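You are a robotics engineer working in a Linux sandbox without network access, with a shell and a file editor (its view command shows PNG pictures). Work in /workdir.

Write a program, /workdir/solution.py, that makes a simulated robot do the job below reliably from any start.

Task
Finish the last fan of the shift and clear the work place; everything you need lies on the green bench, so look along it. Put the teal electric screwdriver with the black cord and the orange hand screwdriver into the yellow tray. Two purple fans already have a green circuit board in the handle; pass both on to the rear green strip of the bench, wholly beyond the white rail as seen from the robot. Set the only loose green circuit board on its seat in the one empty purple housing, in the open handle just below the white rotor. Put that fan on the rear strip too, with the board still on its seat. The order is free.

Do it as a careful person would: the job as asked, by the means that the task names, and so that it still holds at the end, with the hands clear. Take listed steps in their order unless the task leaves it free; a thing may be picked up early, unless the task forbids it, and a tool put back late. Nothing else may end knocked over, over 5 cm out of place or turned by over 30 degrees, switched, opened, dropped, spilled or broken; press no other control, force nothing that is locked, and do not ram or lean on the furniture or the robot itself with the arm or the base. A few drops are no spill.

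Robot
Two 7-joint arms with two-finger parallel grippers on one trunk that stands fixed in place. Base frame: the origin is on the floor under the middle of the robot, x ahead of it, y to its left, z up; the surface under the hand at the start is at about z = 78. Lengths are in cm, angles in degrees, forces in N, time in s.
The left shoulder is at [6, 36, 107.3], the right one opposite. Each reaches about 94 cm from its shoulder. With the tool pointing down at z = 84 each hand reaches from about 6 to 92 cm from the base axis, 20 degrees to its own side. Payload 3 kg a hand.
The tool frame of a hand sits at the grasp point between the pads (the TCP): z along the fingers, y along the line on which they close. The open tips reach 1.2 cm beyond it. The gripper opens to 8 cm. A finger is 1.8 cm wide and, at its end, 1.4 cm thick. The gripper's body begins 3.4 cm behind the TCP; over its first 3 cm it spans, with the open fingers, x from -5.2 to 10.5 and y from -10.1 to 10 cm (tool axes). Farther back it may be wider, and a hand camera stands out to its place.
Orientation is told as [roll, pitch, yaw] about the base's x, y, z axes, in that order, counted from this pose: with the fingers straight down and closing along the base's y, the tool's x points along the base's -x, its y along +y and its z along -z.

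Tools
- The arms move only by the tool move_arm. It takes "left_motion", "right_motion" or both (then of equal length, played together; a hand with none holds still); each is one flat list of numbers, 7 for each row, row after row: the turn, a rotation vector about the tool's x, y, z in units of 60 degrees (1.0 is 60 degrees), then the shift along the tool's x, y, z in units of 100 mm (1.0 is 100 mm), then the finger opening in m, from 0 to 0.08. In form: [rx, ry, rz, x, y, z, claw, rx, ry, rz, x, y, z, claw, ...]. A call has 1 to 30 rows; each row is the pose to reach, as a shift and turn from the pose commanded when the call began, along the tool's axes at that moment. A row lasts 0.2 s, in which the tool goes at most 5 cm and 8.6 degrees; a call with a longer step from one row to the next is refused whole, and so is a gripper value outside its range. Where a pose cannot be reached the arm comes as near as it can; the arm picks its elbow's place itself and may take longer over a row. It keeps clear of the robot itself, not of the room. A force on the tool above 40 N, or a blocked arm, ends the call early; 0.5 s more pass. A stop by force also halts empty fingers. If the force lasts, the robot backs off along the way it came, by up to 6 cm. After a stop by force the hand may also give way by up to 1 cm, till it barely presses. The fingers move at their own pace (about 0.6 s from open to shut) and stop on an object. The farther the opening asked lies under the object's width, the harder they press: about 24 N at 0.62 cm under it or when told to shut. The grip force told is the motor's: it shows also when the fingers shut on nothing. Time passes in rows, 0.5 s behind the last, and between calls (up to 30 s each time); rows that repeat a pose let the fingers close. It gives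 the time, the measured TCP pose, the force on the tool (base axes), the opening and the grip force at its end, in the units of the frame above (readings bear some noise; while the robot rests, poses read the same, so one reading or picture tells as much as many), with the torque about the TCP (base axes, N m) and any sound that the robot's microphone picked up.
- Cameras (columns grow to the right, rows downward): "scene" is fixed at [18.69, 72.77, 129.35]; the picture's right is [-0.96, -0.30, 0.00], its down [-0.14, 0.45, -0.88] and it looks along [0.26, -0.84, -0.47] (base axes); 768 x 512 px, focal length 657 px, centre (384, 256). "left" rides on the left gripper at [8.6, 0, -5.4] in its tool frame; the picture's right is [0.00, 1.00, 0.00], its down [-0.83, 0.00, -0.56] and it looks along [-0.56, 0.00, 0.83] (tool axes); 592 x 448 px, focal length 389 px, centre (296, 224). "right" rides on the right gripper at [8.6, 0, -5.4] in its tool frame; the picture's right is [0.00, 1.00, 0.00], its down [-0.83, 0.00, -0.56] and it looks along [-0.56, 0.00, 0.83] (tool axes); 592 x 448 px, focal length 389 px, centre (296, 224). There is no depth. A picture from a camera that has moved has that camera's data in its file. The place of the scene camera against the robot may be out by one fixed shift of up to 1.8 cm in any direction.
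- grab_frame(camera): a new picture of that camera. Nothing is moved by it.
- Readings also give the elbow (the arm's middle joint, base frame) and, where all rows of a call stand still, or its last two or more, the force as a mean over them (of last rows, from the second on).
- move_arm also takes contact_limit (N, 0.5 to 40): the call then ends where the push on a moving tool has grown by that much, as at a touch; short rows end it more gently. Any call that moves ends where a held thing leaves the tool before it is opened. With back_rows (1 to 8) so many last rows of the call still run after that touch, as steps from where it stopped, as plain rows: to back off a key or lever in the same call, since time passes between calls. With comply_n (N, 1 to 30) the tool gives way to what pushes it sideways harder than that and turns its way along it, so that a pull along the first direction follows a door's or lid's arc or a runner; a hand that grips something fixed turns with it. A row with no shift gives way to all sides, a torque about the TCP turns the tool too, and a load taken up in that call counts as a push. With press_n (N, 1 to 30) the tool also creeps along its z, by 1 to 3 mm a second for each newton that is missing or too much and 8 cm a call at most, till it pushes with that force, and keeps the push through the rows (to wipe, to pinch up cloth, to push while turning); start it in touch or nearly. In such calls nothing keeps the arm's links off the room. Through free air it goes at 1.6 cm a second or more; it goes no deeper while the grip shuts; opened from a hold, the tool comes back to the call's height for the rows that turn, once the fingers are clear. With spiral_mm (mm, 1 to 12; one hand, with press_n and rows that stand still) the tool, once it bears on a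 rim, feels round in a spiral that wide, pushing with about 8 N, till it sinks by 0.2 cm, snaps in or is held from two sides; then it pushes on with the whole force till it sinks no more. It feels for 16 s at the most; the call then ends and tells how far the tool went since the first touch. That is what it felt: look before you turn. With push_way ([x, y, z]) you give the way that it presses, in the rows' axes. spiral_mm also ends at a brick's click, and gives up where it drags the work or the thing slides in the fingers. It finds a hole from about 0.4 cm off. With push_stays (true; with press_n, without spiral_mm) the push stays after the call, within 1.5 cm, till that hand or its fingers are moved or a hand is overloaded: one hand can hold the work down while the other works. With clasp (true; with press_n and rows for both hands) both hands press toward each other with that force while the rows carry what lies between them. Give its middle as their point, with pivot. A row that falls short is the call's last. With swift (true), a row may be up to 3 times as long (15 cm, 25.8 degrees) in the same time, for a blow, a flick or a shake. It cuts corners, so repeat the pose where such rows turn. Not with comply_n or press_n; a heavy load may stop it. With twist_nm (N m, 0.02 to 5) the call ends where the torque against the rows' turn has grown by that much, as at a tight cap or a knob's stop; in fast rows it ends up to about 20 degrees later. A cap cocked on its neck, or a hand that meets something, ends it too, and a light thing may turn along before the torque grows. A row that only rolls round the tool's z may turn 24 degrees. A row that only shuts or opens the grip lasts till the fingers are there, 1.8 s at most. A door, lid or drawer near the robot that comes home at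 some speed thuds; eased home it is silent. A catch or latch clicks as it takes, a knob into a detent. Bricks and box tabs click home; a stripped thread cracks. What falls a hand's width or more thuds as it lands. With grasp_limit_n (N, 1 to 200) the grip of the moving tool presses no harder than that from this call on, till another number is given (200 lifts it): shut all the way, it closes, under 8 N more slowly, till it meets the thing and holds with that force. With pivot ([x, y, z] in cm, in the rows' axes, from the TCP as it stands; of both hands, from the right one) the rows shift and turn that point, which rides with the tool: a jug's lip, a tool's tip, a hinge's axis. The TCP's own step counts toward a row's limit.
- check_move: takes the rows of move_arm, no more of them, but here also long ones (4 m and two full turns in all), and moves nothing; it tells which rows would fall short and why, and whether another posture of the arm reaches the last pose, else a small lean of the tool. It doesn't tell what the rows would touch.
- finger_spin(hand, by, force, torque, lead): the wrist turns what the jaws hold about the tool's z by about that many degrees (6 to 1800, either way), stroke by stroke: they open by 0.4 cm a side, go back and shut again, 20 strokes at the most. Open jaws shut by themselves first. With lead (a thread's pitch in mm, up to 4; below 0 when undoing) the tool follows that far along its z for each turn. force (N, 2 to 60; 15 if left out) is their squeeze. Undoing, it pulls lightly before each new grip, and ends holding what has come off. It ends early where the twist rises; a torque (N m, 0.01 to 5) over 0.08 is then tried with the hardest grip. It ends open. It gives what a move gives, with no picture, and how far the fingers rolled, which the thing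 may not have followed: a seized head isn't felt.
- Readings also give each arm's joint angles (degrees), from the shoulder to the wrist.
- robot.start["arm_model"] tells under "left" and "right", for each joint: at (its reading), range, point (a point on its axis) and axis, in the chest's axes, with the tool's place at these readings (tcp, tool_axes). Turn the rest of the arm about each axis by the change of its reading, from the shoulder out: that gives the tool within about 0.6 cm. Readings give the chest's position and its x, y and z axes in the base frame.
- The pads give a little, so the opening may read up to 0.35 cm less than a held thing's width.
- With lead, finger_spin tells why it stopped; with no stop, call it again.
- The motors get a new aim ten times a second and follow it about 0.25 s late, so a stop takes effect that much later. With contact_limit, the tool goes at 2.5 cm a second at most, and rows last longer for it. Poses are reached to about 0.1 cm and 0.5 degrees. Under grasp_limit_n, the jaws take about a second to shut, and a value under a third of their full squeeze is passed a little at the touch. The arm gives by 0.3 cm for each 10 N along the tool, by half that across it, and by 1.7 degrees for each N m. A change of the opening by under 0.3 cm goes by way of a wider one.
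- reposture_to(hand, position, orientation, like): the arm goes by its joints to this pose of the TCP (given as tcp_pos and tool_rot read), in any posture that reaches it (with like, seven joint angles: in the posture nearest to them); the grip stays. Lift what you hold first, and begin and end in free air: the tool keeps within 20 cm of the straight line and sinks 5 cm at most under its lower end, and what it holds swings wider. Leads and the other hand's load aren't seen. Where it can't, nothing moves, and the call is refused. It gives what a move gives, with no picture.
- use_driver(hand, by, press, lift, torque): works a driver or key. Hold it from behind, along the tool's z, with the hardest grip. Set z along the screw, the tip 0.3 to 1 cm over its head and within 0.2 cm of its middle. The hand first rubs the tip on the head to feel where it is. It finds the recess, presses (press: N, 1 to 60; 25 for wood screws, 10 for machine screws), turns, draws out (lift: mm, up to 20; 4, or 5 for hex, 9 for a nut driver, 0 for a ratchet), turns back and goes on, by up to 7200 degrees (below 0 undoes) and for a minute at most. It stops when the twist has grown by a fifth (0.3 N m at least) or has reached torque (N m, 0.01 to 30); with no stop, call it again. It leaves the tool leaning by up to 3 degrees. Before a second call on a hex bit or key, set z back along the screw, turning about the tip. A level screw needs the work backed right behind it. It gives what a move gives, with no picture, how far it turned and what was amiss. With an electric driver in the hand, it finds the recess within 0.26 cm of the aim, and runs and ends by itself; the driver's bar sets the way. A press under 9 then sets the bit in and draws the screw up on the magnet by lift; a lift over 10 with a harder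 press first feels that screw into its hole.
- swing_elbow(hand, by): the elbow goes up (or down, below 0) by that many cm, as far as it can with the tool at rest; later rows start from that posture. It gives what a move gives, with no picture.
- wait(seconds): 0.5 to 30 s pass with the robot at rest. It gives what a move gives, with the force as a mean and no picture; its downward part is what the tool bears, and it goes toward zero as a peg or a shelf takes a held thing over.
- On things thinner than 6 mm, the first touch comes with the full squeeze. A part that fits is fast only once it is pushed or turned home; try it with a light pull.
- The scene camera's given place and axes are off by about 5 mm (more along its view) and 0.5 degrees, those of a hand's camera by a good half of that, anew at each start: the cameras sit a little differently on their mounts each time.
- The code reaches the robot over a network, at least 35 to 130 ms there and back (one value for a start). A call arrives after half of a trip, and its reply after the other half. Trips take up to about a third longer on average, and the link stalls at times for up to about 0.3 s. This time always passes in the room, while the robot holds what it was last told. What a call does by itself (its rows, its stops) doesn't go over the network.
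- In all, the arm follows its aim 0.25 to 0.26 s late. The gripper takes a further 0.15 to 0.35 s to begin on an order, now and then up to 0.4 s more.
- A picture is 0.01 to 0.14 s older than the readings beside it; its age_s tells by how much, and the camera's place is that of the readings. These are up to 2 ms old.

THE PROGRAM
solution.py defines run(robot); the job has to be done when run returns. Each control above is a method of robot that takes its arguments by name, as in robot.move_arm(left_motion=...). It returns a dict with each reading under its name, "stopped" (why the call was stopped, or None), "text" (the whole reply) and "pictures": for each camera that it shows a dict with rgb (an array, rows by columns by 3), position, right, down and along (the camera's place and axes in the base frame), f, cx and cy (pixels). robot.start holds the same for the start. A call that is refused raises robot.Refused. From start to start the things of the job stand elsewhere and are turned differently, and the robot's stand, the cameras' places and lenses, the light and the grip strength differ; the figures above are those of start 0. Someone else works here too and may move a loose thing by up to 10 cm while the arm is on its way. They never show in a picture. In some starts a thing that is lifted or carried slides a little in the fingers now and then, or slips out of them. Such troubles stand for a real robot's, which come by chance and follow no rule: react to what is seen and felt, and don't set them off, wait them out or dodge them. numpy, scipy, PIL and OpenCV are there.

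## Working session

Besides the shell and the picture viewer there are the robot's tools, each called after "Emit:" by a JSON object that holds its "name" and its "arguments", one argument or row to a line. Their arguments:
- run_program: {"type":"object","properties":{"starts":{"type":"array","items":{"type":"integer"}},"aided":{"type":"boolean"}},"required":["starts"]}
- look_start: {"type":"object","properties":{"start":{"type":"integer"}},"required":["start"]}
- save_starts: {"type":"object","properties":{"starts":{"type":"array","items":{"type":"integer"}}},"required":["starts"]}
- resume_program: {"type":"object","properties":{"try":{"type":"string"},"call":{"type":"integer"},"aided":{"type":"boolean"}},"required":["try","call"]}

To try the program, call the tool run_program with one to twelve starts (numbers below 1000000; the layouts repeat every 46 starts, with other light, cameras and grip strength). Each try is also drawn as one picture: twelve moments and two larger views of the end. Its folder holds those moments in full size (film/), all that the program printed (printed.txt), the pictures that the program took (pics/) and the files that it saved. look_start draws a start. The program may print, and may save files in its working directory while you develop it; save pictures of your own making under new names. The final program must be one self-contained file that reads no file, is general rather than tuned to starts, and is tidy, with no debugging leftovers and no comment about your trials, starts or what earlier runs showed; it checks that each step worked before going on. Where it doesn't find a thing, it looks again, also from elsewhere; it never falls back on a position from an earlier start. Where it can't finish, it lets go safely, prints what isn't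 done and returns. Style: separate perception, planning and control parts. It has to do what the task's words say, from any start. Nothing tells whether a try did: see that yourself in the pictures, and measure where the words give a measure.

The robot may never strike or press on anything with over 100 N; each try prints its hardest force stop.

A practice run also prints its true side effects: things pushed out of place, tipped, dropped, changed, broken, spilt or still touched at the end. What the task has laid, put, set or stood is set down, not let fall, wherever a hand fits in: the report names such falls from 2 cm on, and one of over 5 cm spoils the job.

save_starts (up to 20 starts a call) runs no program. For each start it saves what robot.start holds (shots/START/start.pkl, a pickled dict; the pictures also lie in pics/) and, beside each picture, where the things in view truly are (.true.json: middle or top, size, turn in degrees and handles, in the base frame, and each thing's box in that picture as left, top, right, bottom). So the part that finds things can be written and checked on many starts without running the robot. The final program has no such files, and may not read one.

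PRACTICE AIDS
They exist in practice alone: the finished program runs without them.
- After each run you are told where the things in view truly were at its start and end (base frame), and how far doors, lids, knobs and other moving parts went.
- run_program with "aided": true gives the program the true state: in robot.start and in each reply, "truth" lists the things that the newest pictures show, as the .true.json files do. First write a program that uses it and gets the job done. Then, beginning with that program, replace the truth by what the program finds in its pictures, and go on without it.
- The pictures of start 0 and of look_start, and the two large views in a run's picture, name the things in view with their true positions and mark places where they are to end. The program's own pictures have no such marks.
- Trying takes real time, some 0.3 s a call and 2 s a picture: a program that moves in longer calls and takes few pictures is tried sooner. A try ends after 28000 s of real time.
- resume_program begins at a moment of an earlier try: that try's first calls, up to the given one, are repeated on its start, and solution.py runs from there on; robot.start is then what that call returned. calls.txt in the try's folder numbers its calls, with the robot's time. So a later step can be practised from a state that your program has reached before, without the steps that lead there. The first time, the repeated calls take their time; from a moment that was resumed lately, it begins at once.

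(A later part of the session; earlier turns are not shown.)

```bash
cd /workdir; ls; ls runs | tail -15; cat runs/055_start87/log.txt | cut -c1-260 | head -120
```

```text
body.py
cal.pkl
cal0r.npy
cal2.pkl
cal3.pkl
crop.py
dev_collect.py
dev_drop.py
dev_exp1.py
dev_lib.py
dev_log.py
dev_seat.py
dev_way.py
dev_x.py
dv.py
dw.py
e1.py
e2.py
e3.py
e4.py
ed.py
fin.py
geo.py
k1.py
leads.pkl
lg.sh
lib0.py
log.txt
mk.sh
mont.py
o1.txt
o2.txt
pics
runs
sg.py
sh.py
shots
solution.py
solution_v53.txt
src
src_old
src_v23
src_v25
src_v34
src_v35
src_v39
src_v40
src_v43
src_v44
src_v51
src_v52
start0
summ.py
t1.py
t10.py
t11.py
t12.py
t13.py
t14.py
t15.py
t16.py
t17.py
t18.py
t19.py
t2.py
t20.py
t21.py
t22.py
t23.py
t24.py
t25.py
t26.py
t27.py
t28.py
t29.py
t3.py
t30.py
t31.py
t32.py
t33.py
t34.py
t35.py
t36.py
t37.py
t38.py
t39.py
t4.py
t40.py
t41.py
t42.py
t43.py
t44.py
t45.py
t46.py
t47.py
t48.py
t5.py
t50.py
t51.py
t52.py
t53.py
t54.py
t55.py
t56.py
t57.py
t58.py
t59.py
t6.py
t60.py
t61.py
t62.py
t63.py
t64.py
t65.py
t66.py
t67.py
t68.py
t69.py
t7.py
t70.py
t71.py
t72.py
t73.py
t74.py
t75.py
t76.py
t77.py
t78.py
t79.py
t8.py
t80.py
t81.py
t82.py
t83.py
t84.py
t85.py
t86.py
t87.py
t9.py
tours.pkl
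v
053_start40
053_start41
053_start42
053_start43
054_start35
055_start163
055_start32
055_start35
055_start38
055_start79
055_start80
055_start82
055_start85
055_start87
055_start89
   0 > pursue  survey of the bench, and with it the whole job 
 119    confirm v7 fan fit0.83(55.99 2.49 78.00|59.2 0.0 0.0) moved 0.2
 120    emptiness v7 (55.99 2.49 78.00|59.2 0.0 0.0) => 0.58
 179    fit_leaning_fan [v8] (64.12 28.20 78.00|-95.9 0.0 0.0) => fit0.97(63.23 28.07 78.82|-95.5 0.2 0.7)
 179    confirm v8 fan fit0.97(63.23 28.07 78.82|-95.5 0.2 0.7) moved 1.0
 179    emptiness v8 (63.23 28.07 78.82|-95.5 0.2 0.7) => -0.12
 189    confirm v9 fan fit0.98(63.18 18.76 78.80|-92.5 0.0 0.0) moved 0.9
 190    emptiness v9 (63.18 18.76 78.80|-92.5 0.0 0.0) => -0.10
 195    confirm v10 circuit board fit0.99(56.90 -18.76 78.44|179.7 12.0 0.0) moved 0.1
 195 > pursue  first finished fan onto the rear strip 
 201    confirm v11 fan fit0.96(63.19 27.99 78.80|-96.0 0.0 0.0) moved 0.1
 201 > bring  fan(63.19 27.99 78.80|-96.0 0.0 0.0) left g(0.00 -4.60 3.00|-90.0 -0.0 0.0) -> (81.69 31.99 78.00|-90.1 -0.0 0.0)
 211    still v12 0.93 (-0.04 -0.07 0.00|0.1 -0.0 0.0)
 218    carry n 11 z 83.2..83.2 mid [68.0, 30.0, 83.0] w 4.22
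 239    STOP left (77.31 32.09 80.99|179.8 0.2 -0.2) F 1 stopped in row 1 (left hand): the force on the tool changed by as much as was asked; the commanded pose now li
 239    release at (77.31 32.09 80.99|179.8 0.2 -0.2) w 4.22 F 1.1
 248    confirm v13 fan fit0.97(81.97 32.09 78.00|-90.5 0.0 0.0) moved 0.3
 248 > pursue  second finished fan onto the rear strip 
 251    confirm v14 fan fit0.97(63.13 18.79 78.80|-92.9 0.0 0.0) moved 0.1
 252 > bring  fan(63.13 18.79 78.80|-92.9 0.0 0.0) left g(0.00 -4.60 3.00|-90.0 -0.0 0.0) -> (81.67 17.99 78.00|-90.1 -0.0 0.0)
 257    still v15 0.90 (0.04 -0.05 0.00|-0.1 -0.0 0.0)
 267    carry n 11 z 83.2..83.2 mid [68.0, 19.0, 83.0] w 4.22
 286    release at (76.63 17.79 81.30|-179.8 -0.2 0.3) w 4.22 F 2.1
 293    confirm v16 fan fit0.97(81.20 17.70 78.00|-90.7 0.0 0.0) moved 0.5
 293 > pursue  board onto its seat 
 297    confirm v17 fan fit0.97(55.91 2.44 78.00|59.0 0.0 0.0) moved 0.1
 297    board_on_fan v17 fan(55.91 2.44 78.00|59.0 0.0 0.0) => None
 304    confirm v18 circuit board fit0.99(56.97 -18.79 78.44|179.8 12.0 0.0) moved 0.1
 324    mount_from_fan [v19 v20 v21 ..4] (55.91 2.44 78.00|59.0 0.0 0.0) => fit0.96(55.97 2.46 78.00|59.0 0.0 0.0)
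 327    confirm v23 circuit board fit0.99(56.92 -18.81 78.44|179.7 12.0 0.0) moved 0.1
 335    fit_tilted_board [v23 v24 v25] (56.92 -18.81 78.44|179.7 12.0 0.0) => fit0.94(56.93 -18.80 78.45|179.9 12.7 0.2)
 335 > seat_board  left False
 338    still v26 0.96 (0.01 0.01 0.00|0.1 0.0 -0.0)
 348    carry n 32 z 81.1..85.9 mid [57.0, -9.0, 81.0] w 0.92
 367    sight v27 corner (0.22 -2.03 5.41|0.4 30.2 9.0) hold (-1.25 -0.60 1.50|179.5 6.2 0.6) fan (0.02 0.00 0.05|0.3 -0.0 0.0) F 1.0
 370    sight v28 corner (0.18 -2.05 3.81|-0.3 30.6 7.7) hold (-1.26 -0.59 1.49|179.5 6.4 0.6) fan (0.02 0.01 -0.00|0.1 -0.0 0.0) F 0.7
 385    sight v29 corner (0.70 -2.20 3.14|-5.0 19.3 7.5) hold (-1.28 -0.61 1.46|179.4 5.8 -0.0) fan (0.62 0.08 0.02|4.8 -0.0 0.0) F 0.7
 391    sight v30 corner (0.92 -2.19 3.17|-3.4 20.2 8.3) hold (-1.23 -0.62 1.50|179.6 6.1 0.0) fan (0.41 0.06 -0.00|3.2 -0.0 0.0) F 0.7
 398    sight v31 corner (0.65 -2.22 3.18|-4.7 19.8 7.9) hold (-1.25 -0.63 1.50|179.5 6.0 -0.1) fan (0.71 0.08 -0.00|4.6 -0.0 0.0) F 0.6
 398    lead_crosses v31  => False
 413    sight v32 corner (1.04 -2.05 3.10|-2.5 20.3 8.6) hold (-1.21 -0.60 1.52|179.6 6.1 0.6) fan (0.31 -0.04 0.00|2.7 -0.0 0.0) F 0.9
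 419    sight v33 corner (0.81 -2.25 3.18|-4.4 19.6 6.4) hold (-1.26 -0.61 1.48|179.6 6.0 -0.1) fan (0.57 0.05 -0.04|3.9 -0.0 0.0) F 0.4
 424    sight v34 corner (0.73 -2.23 3.01|-4.4 19.8 8.4) hold (-1.25 -0.61 1.47|179.5 5.9 0.2) fan (0.63 0.11 0.04|4.7 -0.0 0.0) F 0.7
 424    lead_crosses v34  => False
 440    sight v35 corner (0.79 -2.09 3.25|-4.7 19.7 7.5) hold (-1.25 -0.61 1.49|179.6 5.7 -0.0) fan (0.54 0.05 -0.02|4.4 -0.0 0.0) F 1.7
 446    sight v36 corner (0.99 -2.19 3.15|-3.7 20.0 8.0) hold (-1.27 -0.61 1.47|179.5 5.6 -0.0) fan (0.50 0.06 0.03|3.7 -0.0 0.0) F 0.5
 452    sight v37 corner (0.80 -2.23 3.21|-3.4 20.1 8.2) hold (-1.26 -0.61 1.48|179.4 5.8 0.1) fan (0.56 0.16 -0.01|4.0 -0.0 0.0) F 0.4
 452    lead_crosses v37  => False
 482    sight v38 corner (2.16 -2.42 3.69|1.6 -4.9 -0.7) hold (-1.21 -0.61 1.53|179.2 6.3 -0.3) fan (-0.31 0.37 0.01|-1.7 -0.0 0.0) F 0.8
 492    sight v39 corner (1.60 -2.27 3.81|-2.0 -5.3 -0.0) hold (-1.22 -0.62 1.52|179.3 6.3 -0.6) fan (0.14 0.10 -0.00|1.7 -0.0 0.0) F 0.7
 500    sight v40 corner (2.00 -2.55 3.60|1.3 -0.2 0.1) hold (-1.21 -0.61 1.53|179.3 6.2 -0.3) fan (-0.13 0.50 -0.01|-1.2 -0.0 0.0) F 0.7
 509    sight v41 corner (2.05 -2.10 3.90|1.1 -5.5 -0.1) hold (-1.23 -0.60 1.50|179.2 5.9 -0.5) fan (-0.22 0.02 0.02|-1.4 -0.0 0.0) F 1.0
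 517    sight v42 corner (2.14 -1.57 3.88|-3.1 -4.9 1.5) hold (-1.24 -0.58 1.50|179.7 6.0 0.8) fan (-0.40 -0.70 -0.12|2.3 -0.0 0.0) F 3.6
 533    sight v44 corner (3.06 -0.25 3.99|16.9 -7.7 2.1) hold (-1.12 -0.56 1.52|179.6 2.8 2.2) fan (-1.04 -0.97 0.01|-16.8 -0.0 0.0) F 6.5
 533    seated False (0.94 1.39 0.76|16.9 -7.7 2.1)
 565  ! seat_board FellShort the left arm fell short
 565    TROUBLE FellShort the left arm fell short (58.54 4.11 83.39|-102.2 2.7 2.1) [59, 34, -28, 113, 20, 36, -83]
 565    release at (58.54 4.11 83.39|-102.2 2.7 2.1) w 0.92 F 7.7
 569    unwind left (42.00 58.00 112.00|0.0 0.0 0.0) [60, 31, -29, 114, 18, 39, -82]
 598    fit_leaning_fan [v47] (58.26 4.30 78.00|56.3 0.0 0.0) => fit0.80(58.24 4.12 78.05|57.9 -0.2 0.1)
 618    fit_leaning_fan [v47] (58.24 4.10 78.00|57.9 0.0 0.0) => fit0.80(58.24 4.12 78.05|57.9 -0.1 0.1)
 618    confirm v47 fan fit0.80(58.24 4.10 78.00|57.9 0.0 0.0) moved 1.5
 619    board_on_fan v47 fan(58.24 4.10 78.00|57.9 0.0 0.0) => None
 633    confirm v48 circuit board None moved -1.0
 637    confirm v50 circuit board None moved -1.0
 641    confirm v51 circuit board None moved -1.0
 687 > pursue  last fan onto the rear strip 
 687 > pursue  hand screwdriver into the tray 
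 694    confirm v66 yellow tray fit0.51(51.16 -43.19 78.00|-3.6 0.0 0.0) moved 0.5
 697    confirm v67 hand screwdriver fit0.75(37.00 18.06 78.00|-123.2 0.0 0.0) moved 0.4
 697 > bring  hand screwdriver(37.00 18.06 78.00|-123.2 0.0 0.0) right g(-4.30 0.00 1.90|180.0 -0.0 0.0) -> (56.52 -40.82 78.30|-78.2 -0.0 0.0)
 704    still v68 0.45 (0.02 0.03 0.00|-0.3 -0.0 0.0)
 712    carry n 33 z 82.1..84.5 mid [48.0, -8.0, 84.0] w 3.19
 734    release at (55.72 -36.07 80.18|101.8 0.0 -0.1) w 3.2 F 1.6
 742    confirm v69 yellow tray fit0.46(51.42 -43.07 78.00|175.8 0.0 0.0) moved 0.3
 743    unwind right (54.00 -44.02 102.00|231.8 34.2 0.0) [-91, -4, 76, 143, 61, 41, 64]
 747    confirm v70 hand screwdriver fit0.78(56.76 -40.08 78.00|-78.0 0.0 0.0) moved 0.8
 747 > pursue  electric screwdriver into the tray 
 751    confirm v71 yellow tray fit0.50(51.23 -43.03 78.00|-3.5 0.0 0.0) moved 0.2
 757    confirm v72 electric screwdriver fit0.74(29.73 -26.10 78.00|96.9 0.0 0.0) moved 0.4
 759 > bring  electric screwdriver(29.73 -26.10 78.00|96.9 0.0 0.0) left g(-0.55 0.00 1.90|180.0 -0.0 0.0) -> (29.73 -8.10 78.00|96.9 -0.0 0.0)
 768    still v73 0.49 (0.08 0.04 0.00|0.3 -0.0 0.0)
 777    carry n 11 z 82.1..82.1 mid [30.0, -18.0, 82.0] w 5.02
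 795    release at (29.79 -8.79 80.00|-83.1 -0.1 -0.1) w 5.02 F 4.8
 803    confirm v74 yellow tray fit0.48(51.38 -43.30 78.00|-3.6 0.0 0.0) moved 0.3
 806    confirm v75 electric screwdriver fit0.91(29.77 -8.15 78.00|97.1 0.0 0.0) moved 0.1
 807 > bring  electric screwdriver(29.77 -8.15 78.00|97.1 0.0 0.0) right g(-0.55 0.00 1.90|0.0 -0.0 0.0) -> (50.15 -45.32 78.30|112.4 -0.0 0.0)
 813    still v76 0.50 (-0.08 0.04 0.00|0.0 -0.0 0.0)
 823    carry n 24 z 83.5..84.5 mid [41.0, -28.0, 84.0] w 5.0
 859    STOP right (50.39 -45.75 80.87|112.6 -0.4 -0.3) F 2 stopped in row 2 (right hand): the force on the tool changed by as much as was asked; the commanded pose now l
 859    release at (50.39 -45.75 80.87|112.6 -0.4 -0.3) w 5.0 F 2.3
 868    confirm v77 yellow tray fit0.50(51.71 -43.03 78.00|-2.8 0.0 0.0) moved 0.4
 870    confirm v78 electric screwdriver fit0.50(50.37 -45.31 78.00|112.4 0.0 0.0) moved 0.4
 870 > pursue  first finished fan onto the rear strip 
 879    confirm v79 fan fit0.96(81.93 32.05 78.00|-90.5 0.0 0.0) moved 0.1
 879 > pursue  second finished fan onto the rear strip 
 882    confirm v80 fan fit0.96(81.26 17.73 78.00|-90.6 0.0 0.0) moved 0.1
 882 > pursue  board onto its seat 
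 886    confirm v81 fan fit0.82(58.16 4.11 78.00|57.9 0.0 0.0) moved 0.1
 887    board_on_fan v81 fan(58.16 4.11 78.00|57.9 0.0 0.0) => None
 891    board_on_fan v82 fan(58.16 4.11 78.00|57.9 0.0 0.0) => None
 895    board_on_fan v83 fan(58.16 4.11 78.00|57.9 0.0 0.0) => None
 900    board_on_fan v84 fan(58.16 4.11 78.00|57.9 0.0 0.0) => None
 923    STOP right (59.99 -70.80 92.67|-131.7 33.1 5.6) F 4 stopped in row 3 (right hand): the force on the tool passed its limit at 40 N (the readings are from after the
 923    TROUBLE Touched stopped in row 3 (right hand): the force on the tool passed its limit at 40 N (the readings are from after the stop); the commanded pose is  (59.99 -70.80 92.67|-131.7 33.1 5.6) [-34, 25, -6, 110, 49, 49, 60]
 923    release at (59.99 -70.80 92.67|-131.7 33.1 5.6) w 7.95 F 3.7
 932    confirm v91 fan fit0.82(58.26 4.15 78.00|57.9 0.0 0.0) moved 0.1
 933    board_on_fan v91 fan(58.26 4.15 78.00|57.9 0.0 0.0) => None
 937    board_on_fan v92 fan(58.26 4.15 78.00|57.9 0.0 0.0) => None
 941    board_on_fan v93 fan(58.26 4.15 78.00|57.9 0.0 0.0) => None
 948    board_on_fan v94 fan(58.26 4.15 78.00|57.9 0.0 0.0) => (58.22 5.44 82.05|75.8 0.6 -9.7)
 957    fit_tilted_board [v94 v95 v96] (58.22 5.44 82.05|75.8 0.6 -9.7) => fit0.96(58.27 5.44 81.85|75.9 0.6 -9.9)
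 957    seated False (1.02 1.42 0.82|17.9 0.6 -9.9)
 983    fit_leaning_fan [v97] (58.26 4.30 78.00|57.5 0.0 0.0) => fit0.81(58.22 4.11 78.04|57.9 -0.2 0.1)
1000    fit_leaning_fan [v97] (58.22 4.10 78.00|57.9 0.0 0.0) => fit0.81(58.22 4.11 78.04|57.9 -0.2 0.1)
1000    confirm v97 fan fit0.80(58.22 4.10 78.00|57.9 0.0 0.0) moved 0.1
1001    board_on_fan v97 fan(58.22 4.10 78.00|57.9 0.0 0.0) => None
1018    board_on_fan v98 fan(58.22 4.10 78.00|57.9 0.0 0.0) => None
1021    board_on_fan v99 fan(58.22 4.10 78.00|57.9 0.0 0.0) => None
1026    board_on_fan v100 fan(58.22 4.10 78.00|57.9 0.0 0.0) => None
```

```bash
cd /workdir; cat src/f_job.py
```

```text
# ----------------------------------------------------------------------------------------------
# The job
# ----------------------------------------------------------------------------------------------

class Unseen(Trouble):
    """A picture does not show what it should."""


class Impasse(Trouble):
    """A chore cannot go on as things lie."""


class Job:
    """Each chore looks first, does the next thing that is missing, and is done only when a look shows it."""
    ROUNDS, TRIES, RESEATINGS = 4, 7, 8
    HOVER = 5.0
    # Tool poses of the left hand from which the bench is surveyed; the right hand mirrors them.
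    TOURS = (((40, 44, 116, 0, 20), (40, 13, 116, 0, 20), (62, 25, 112, 0, 0)),
             ((50, 52, 112, 15, 30), (34, 28, 110, 0, 25), (50, 4, 110, -15, 30), (70, 12, 110, -15, 10)))
    PARKED = (42, 58, 112, 0, 0)

    def __init__(self, robot):
        self.arms = {side: Arm(robot, side) for side in ("right", "left")}
        self.bench = Bench()
        self.planner = Planner({side: arm.kinematics for side, arm in self.arms.items()}, self.bench)
        self.busy = self.arms["right"]
        self.load = self.hold = None
        self.finely_calibrated = set()
        self.reseatings, self.board_in_place = 0, False
        self.done = {}

    @staticmethod
    def mirrored(side, station):
        sense = 1 if side == "left" else -1
        return pose(*np.multiply(station, (1, sense, 1, sense, 1)))

    def park(self):
        self.busy.opening = WIDE_OPEN
        self.busy.travel(self.mirrored(self.busy.side, self.PARKED))

    def use(self, side):
        """One hand works at a time, with the other out of its way."""
        if side != self.busy.side:
            self.park()
            self.busy = self.arms[side]
        return self.busy

    def tour(self, stations):
        views = []
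        for side in sorted(self.arms, key=lambda side: side != self.busy.side):
            arm = self.use(side)
            arm.opening = WIDE_OPEN
            for station in stations:
                with suppress(FellShort):
                    arm.travel(self.mirrored(side, station))
                views.append(arm.picture())
        return views

    def look(self, target, span, yaw, slant=0.0, side=None):
        sides = [side] if side else sorted(self.arms, key=lambda side: side != self.busy.side)
        for _ in range(3):
            side, tool = self.planner.viewpoint(sides, target, span, yaw, slant)
            if side is None:
                break
            arm = self.use(side)
            arm.opening = WIDE_OPEN
            try:
                arm.travel(tool)
                return arm.picture()
            except FellShort:
                self.planner.missed[side].append(tool)
        raise Impasse("no camera gets a view of it")

    def guesses(self, thing):
        """Where a thing may lie: where it last was, then what a wider look shows, then what whole tours show."""
        if thing.pose is not None:
            last = thing.pose
            yield last
            yield from self.bench.candidates(thing, [self.look(last.pos, 36.0, self.busy.aim.yaw)])
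        for stations in self.TOURS:
            yield from self.bench.candidates(thing, self.tour(stations))

    def find(self, thing, side=None):
        """Look closely at a thing, to know its pose; gives that view."""
        model = thing.model
        for guess in self.guesses(thing):
            yaw = guess.yaw + (90.0 if thing in self.bench.drivers else 0.0)
            yaw += 180.0 * (model is BOARD or abs(wrap(yaw - self.busy.aim.yaw)) > 90.0)
            view = self.look(thing.middle_at(guess), model.span, yaw, side=side)
            fit = self.bench.fit_near(thing, view, guess)
            if fit and thing in self.bench.drivers and self.bench.may_lean(thing, fit.pose):
                slanted = [self.look(thing.middle_at(fit.pose), model.span, yaw + turn, 25.0) for turn in (0.0, 180.0)]
                fit = fit_leaning_driver(model, [view, *slanted], fit.pose)
            if fit and fit.support > model.least_support:
                thing.pose = fit.pose
                return view
        thing.pose = None
        raise Impasse(f"the {model.name} is nowhere to be seen")

    def survey(self):
        bench, views = self.bench, []
        self.use("left")
        for stations in self.TOURS:
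            views += self.tour(stations)
            bench.read(views)
            if bench.rail and all(thing.pose for thing in (*bench.large, bench.board)):
                break
        if bench.rail is None:
            raise Impasse("the white rail is nowhere to be seen")
        scores = [emptiness(self.find(fan), fan.pose) for fan in bench.fans]
        bench.open_fan = bench.fans[int(np.argmax(scores))]
        with suppress(Impasse):
            self.find(bench.board)
        return True

    def pick(self, thing, side, grip):
        arm, tool = self.use(side), thing.pose @ grip.pose
        arm.opening = grip.opening
        try:
            arm.travel(tool.backed(self.HOVER))
            if not thing.still_in(arm.picture()):
                raise Trouble(f"the {thing.model.name} is no longer where it was")
            arm.take(tool, grip)
        except Trouble:
            self.planner.note_failure(thing, side, grip)
            raise
        self.load = (thing, grip, tool)
        self.planner.forget_failures(thing)
        return arm

    def carry(self, end, clearance=0.0):
        thing, grip, _ = self.load
        path = self.planner.safest_path(self.busy.side, thing, grip, self.busy.aim, end)
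        if path is None:
            raise Trouble(f"the {thing.model.name} cannot be carried there")
        first, *rest = (tool.raised(clearance) for tool in path)
        self.busy.carry([first.at_height(max(first.pos[2], self.busy.aim.pos[2])), *rest])

    def put_down(self, tool, leeway=np.inf):
        thing, grip, _ = self.load
        self.busy.set_down(tool, leeway)
        thing.pose, self.load = tool @ grip.pose.inverse(), None

    def bring(self, thing, transfer):
        if not transfer:
            raise Impasse(f"no hand has a way to move the {thing.model.name}")
        self.pick(thing, transfer.side, transfer.grip)
        self.carry(transfer.goal @ transfer.grip.pose)
        self.put_down(transfer.goal @ transfer.grip.pose, leeway=1.9)

    def give_back(self):
        """Put the load, which may hang askew by now, back where it came from or, failing that, down where it is."""
        origin = self.load[2]
        try:
            self.carry(origin, clearance=2.0)
        except Slipped:
            raise
        except Trouble:
            origin = self.busy.aim.at_height(origin.pos[2])
        self.put_down(origin)

    def recover(self, trouble):
        """Leave the hand empty, clear and in a good posture."""
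        arm = self.busy
        if self.load and not isinstance(trouble, Slipped):
            with suppress(Trouble):
                self.give_back()
        if self.load:
            thing, grip, _ = self.load
            place, self.load = arm.tool @ grip.pose.inverse(), None
            thing.pose = pose(*place.pos[:2], BENCH_Z, place.yaw) @ thing.model.rest
        with suppress(Trouble):
            arm.release()
        if isinstance(trouble, FellShort):
            with suppress(Trouble):
                arm.unwind(self.mirrored(arm.side, self.PARKED))

    def stow(self, driver, other):
        """A screwdriver is stowed when it lies wholly in the tray, and leaves room there for the other."""
        bench, planner = self.bench, self.planner
        view = self.find(bench.tray)
        self.find(driver)
        for place in bench.candidates(other, [view])[:1]:
            if view.shows(other.discs_at(place)[:, [0, 1, 3]]).all() and not (other.pose and is_near(place, other.pose, 1.5, 10.0)):
                other.pose = place
        if bench.in_tray(driver.discs) and (other.pose is None or bench.in_tray(other.discs) or planner.tray_spots(other)):
            return True
        self.bring(driver, planner.delivery(driver, planner.tray_spots(driver))
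                   or (bench.may_lean(driver, driver.pose) and planner.relocation(driver)))
        return False

    def pass_on(self, fan):
        self.find(fan)
        if self.bench.past_rail(fan.discs).min() > 1.3:
            return True
        self.bring(fan, self.planner.delivery(fan, self.planner.rear_spots(fan)))
        return False

    def pass_on_last_fan(self):
        if not self.board_in_place:
            raise Impasse("its board is not seated")
        return self.pass_on(self.bench.open_fan)

    def calibrate_finely(self, side):
        """Views of the open fan from all sides correct a camera well enough for seating the board."""
        fan, arm = self.bench.open_fan, self.arms[side]
        if side in self.finely_calibrated:
            return
        views = [self.look(fan.pose.world([0.0, -0.5, 3.0]), 16.0, fan.pose.yaw + turn, slant, side)
                 for turn, slant in ((180, 0), (90, 25), (0, 0), (-90, 25))]
        before = arm.mount.copy()
        fit = mount_from_fan(views, fan.pose)
        if fit.support < 0.7:
            arm.mount[:] = before
            raise Trouble("the views of the fan do not agree")
        fan.pose, arm.mount_support = fit.pose, 1.0
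        self.finely_calibrated.add(side)

    def board_views(self, side):
        board = self.bench.board.pose
        return [self.look(board.pos, 14.0, board.yaw + turn, 35.0, side) for turn in (130.0, 230.0)]

    def measure_loose_board(self, side):
        board = self.bench.board
        fit = fit_tilted_board([self.find(board, side), *self.board_views(side)], board.pose)
        if fit.support < 0.6:
            raise Trouble("the views of the board do not agree")
        board.pose = fit.pose

    def look_into_fan(self):
        """A view of the open fan, and where the board lies on it, if it does."""
        board, fan = self.bench.board, self.bench.open_fan
        view = self.find(fan)
        place = board_on_fan(view, fan)
        for turn in (90.0, 180.0, 270.0):
            if place is None and (board.pose is None or gaps(board.pose.pos, fan.discs).min() < 0.5):
                view = self.look(fan.pose.world(SEAT.pos), BOARD.span, fan.pose.yaw + turn)
                place = board_on_fan(view, fan)
        return view, place

    def measure_board_on_fan(self, top_view):
        """The poses of the open fan and of the board on it, from the same views."""
        board, fan = self.bench.board, self.bench.open_fan
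        views = [top_view, *(self.look(board.pose.pos, 15.0, fan.pose.yaw + turn, 25.0) for turn in (90.0, 180.0))]
        fan.pose = fit_outline(FAN_SHELL, views, fan.pose, LEVEL).pose
        board.pose = fit_tilted_board([anchored(view, FAN_SHELL, fan.pose) for view in views], board.pose).pose

    def sight(self):
        """With the board held over the fan: measure both anew; gives the view and the board's pose in the fan's frame."""
        fan, view = self.bench.open_fan, self.busy.picture()
        hold, place = board_in_hand(view, self.hold), fan_under_hand(view, fan.pose)
        if hold is None or place is None:
            raise Unseen("the held board or the fan under it is not where it should be")
        self.hold, fan.pose = hold, pose(*place.pos[:2], max(place.pos[2], BENCH_Z - 0.05), place.yaw)
        return view, place.inverse() @ view.tool @ hold.inverse()

    def guide(self, places, step):
        """Take the held board through places in the fan's frame."""
        for place in places:
            tool = self.bench.open_fan.pose @ place @ self.hold
            self.busy.move(tool, step=step, turn=2.0)
            self.busy.settle(tool, 0.05, 2)

    def follow(self, place, step):
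        """Bring the held board to a place, and go after the fan as the leads push it away; gives the last sight."""
        for _ in range(3):
            self.guide([place], step)
            view, board = self.sight()
            if distance(board, place) < 0.18:
                break
        return view, board

    def dive(self):
        """Bring the held board from above the fan to under the motor's lead."""
        for place in WAY_IN:
            self.guide([place], 0.4)
            self.sight()
        self.load = None
        for lift in (0.0, -0.06, 0.06):
            *way_there, end = (place.raised(lift) for place in UNDER_LEAD)
            self.guide(way_there, 0.25)
            view, board = self.follow(end, 0.25)
            if lead_crosses(view, (self.bench.open_fan.pose @ board).world(BEHIND_SOCKET)):
                return

    def line_up(self):
        """Bring the held board to just over the seat; while it is off to one side, it stays above the wall."""
        for _ in range(8):
            board = self.sight()[1]
            if is_near(board, OVER_SEAT, 0.1, 1.5):
                return
            self.guide([OVER_WALL if board.pos[0] - OVER_SEAT.pos[0] > 0.12 else OVER_SEAT], 0.1)

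    def ease_in(self):
        """Go after the seat with the lowered board; tells whether a look shows it between the ribs."""
        board = self.sight()[1]
        for _ in range(2):
            if is_over_seat(board) and not is_seated(board, gap=0.2):
                self.guide(WAY_DOWN[-1:], 0.1)
                board = self.sight()[1]
        return is_seated(board, gap=0.2)

    def lower_onto_seat(self):
        """With the held board under the leads: line it up and lower it, anew if it does not go in."""
        for attempt in range(4):
            with suppress(Touched, Unseen):
                if attempt:
                    self.guide([OVER_SEAT], 0.1)
                self.line_up()
                self.follow(DIPPED, 0.1)
                self.guide(WAY_DOWN, 0.1)
            with suppress(Touched, Unseen):
                if self.ease_in():
                    return

    def seat_board(self, side, under_lead):
        board, fan = self.bench.board, self.bench.open_fan
        place = fan.pose.inverse() @ board.pose
        grip = grip_in_housing(place) if under_lead else SOCKET_GRIPS[0]
        arm, self.hold = self.pick(board, side, grip), replace(grip.pose, yaw=180.0, roll=0.0)
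        arm.move(arm.aim.raised(0.3 if under_lead else 1.0), step=0.3)
        arm.fingers(0.0, 2.0 * grip.force)
        if under_lead:
            self.load = None
            self.sight()
        else:
            self.carry(fan.pose @ OVER_FAN @ self.hold)
            self.dive()
        if not (under_lead and is_socket_end_down(place)):
            with suppress(Touched):
                self.guide([*PAST_LEAD, OVER_WALL], 0.25)
        self.lower_onto_seat()
        arm.release()

    def seating_side(self):
        """The hand that can best seat the board as it and the fan lie, or None."""
        def drawbacks(side):
            return (self.planner.failures[self.bench.board, side, SOCKET_GRIPS[0]] // 2,
                    side not in self.finely_calibrated, side != self.busy.side)

        return min(self.planner.seating_sides(), key=drawbacks, default=None)

    def fit_board(self):
        board, fan = self.bench.board, self.bench.open_fan
        self.board_in_place = False
        view, on_fan = self.look_into_fan()
        if on_fan:
            board.pose = on_fan
            self.measure_board_on_fan(view)
            place = fan.pose.inverse() @ board.pose
            seated = is_seated(place)
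            self.board_in_place = seated or (is_over_seat(place) and self.reseatings >= self.RESEATINGS)
            if seated:
                return True
            if self.board_in_place:
                raise Impasse("it lies over its seat, but not flat on it")
        else:
            self.find(board)
        side = self.seating_side()
        if side and not on_fan:
            self.calibrate_finely(side)
            self.measure_loose_board(side)
        elif side and (side != self.busy.side or side not in self.finely_calibrated):
            self.calibrate_finely(side)
            self.use(side)
            return False
        if side in self.planner.seating_sides():
            self.reseatings += bool(on_fan)
            near_seat = distance(board.pose, fan.pose @ SEAT) < 1.0
            self.seat_board(side, near_seat and lead_crosses(view, board.pose.world(UNDER_MOTOR_LEAD)))
        else:
            self.bring(*self.planner.seating_aid())
        return False

    def pursue(self, name, chore):
        """Repeat a chore till a look shows it done; tells whether it was done already."""
        self.done[name] = False
        for attempt in range(self.TRIES):
            try:
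                if chore():
                    self.done[name] = True
                    return attempt == 0
            except Impasse as impasse:
                print(f"{name}: {impasse}")
                break
            except (Trouble, np.linalg.LinAlgError) as trouble:
                print(f"{name}: {trouble}")
                self.recover(trouble)
        return False

    def chores(self):
        bench = self.bench
        finished = [fan for fan in bench.fans if fan is not bench.open_fan]
        finished.sort(key=lambda fan: -fan.pose.pos[1])
        return {
            "first finished fan onto the rear strip": lambda: self.pass_on(finished[0]),
            "second finished fan onto the rear strip": lambda: self.pass_on(finished[1]),
            "board onto its seat": self.fit_board,
            "last fan onto the rear strip": self.pass_on_last_fan,
            "hand screwdriver into the tray": lambda: self.stow(*bench.drivers),
            "electric screwdriver into the tray": lambda: self.stow(*bench.drivers[::-1]),
        }

    def work(self):
        """Go round the chores till one whole round finds them all done."""
        self.pursue("survey of the bench, and with it the whole job", self.survey)
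        chores = self.chores() if self.bench.open_fan else {}
        for _ in range(self.ROUNDS):
            if all([self.pursue(name, chore) for name, chore in chores.items()]):
                break
        try:
            self.park()
        except Trouble as trouble:
            self.recover(trouble)


def run(robot):
    job = Job(robot)
    job.work()
    left_over = [name for name, done in job.done.items() if not done]
    print("Not done: " + "; ".join(left_over) if left_over else "All done.")
```

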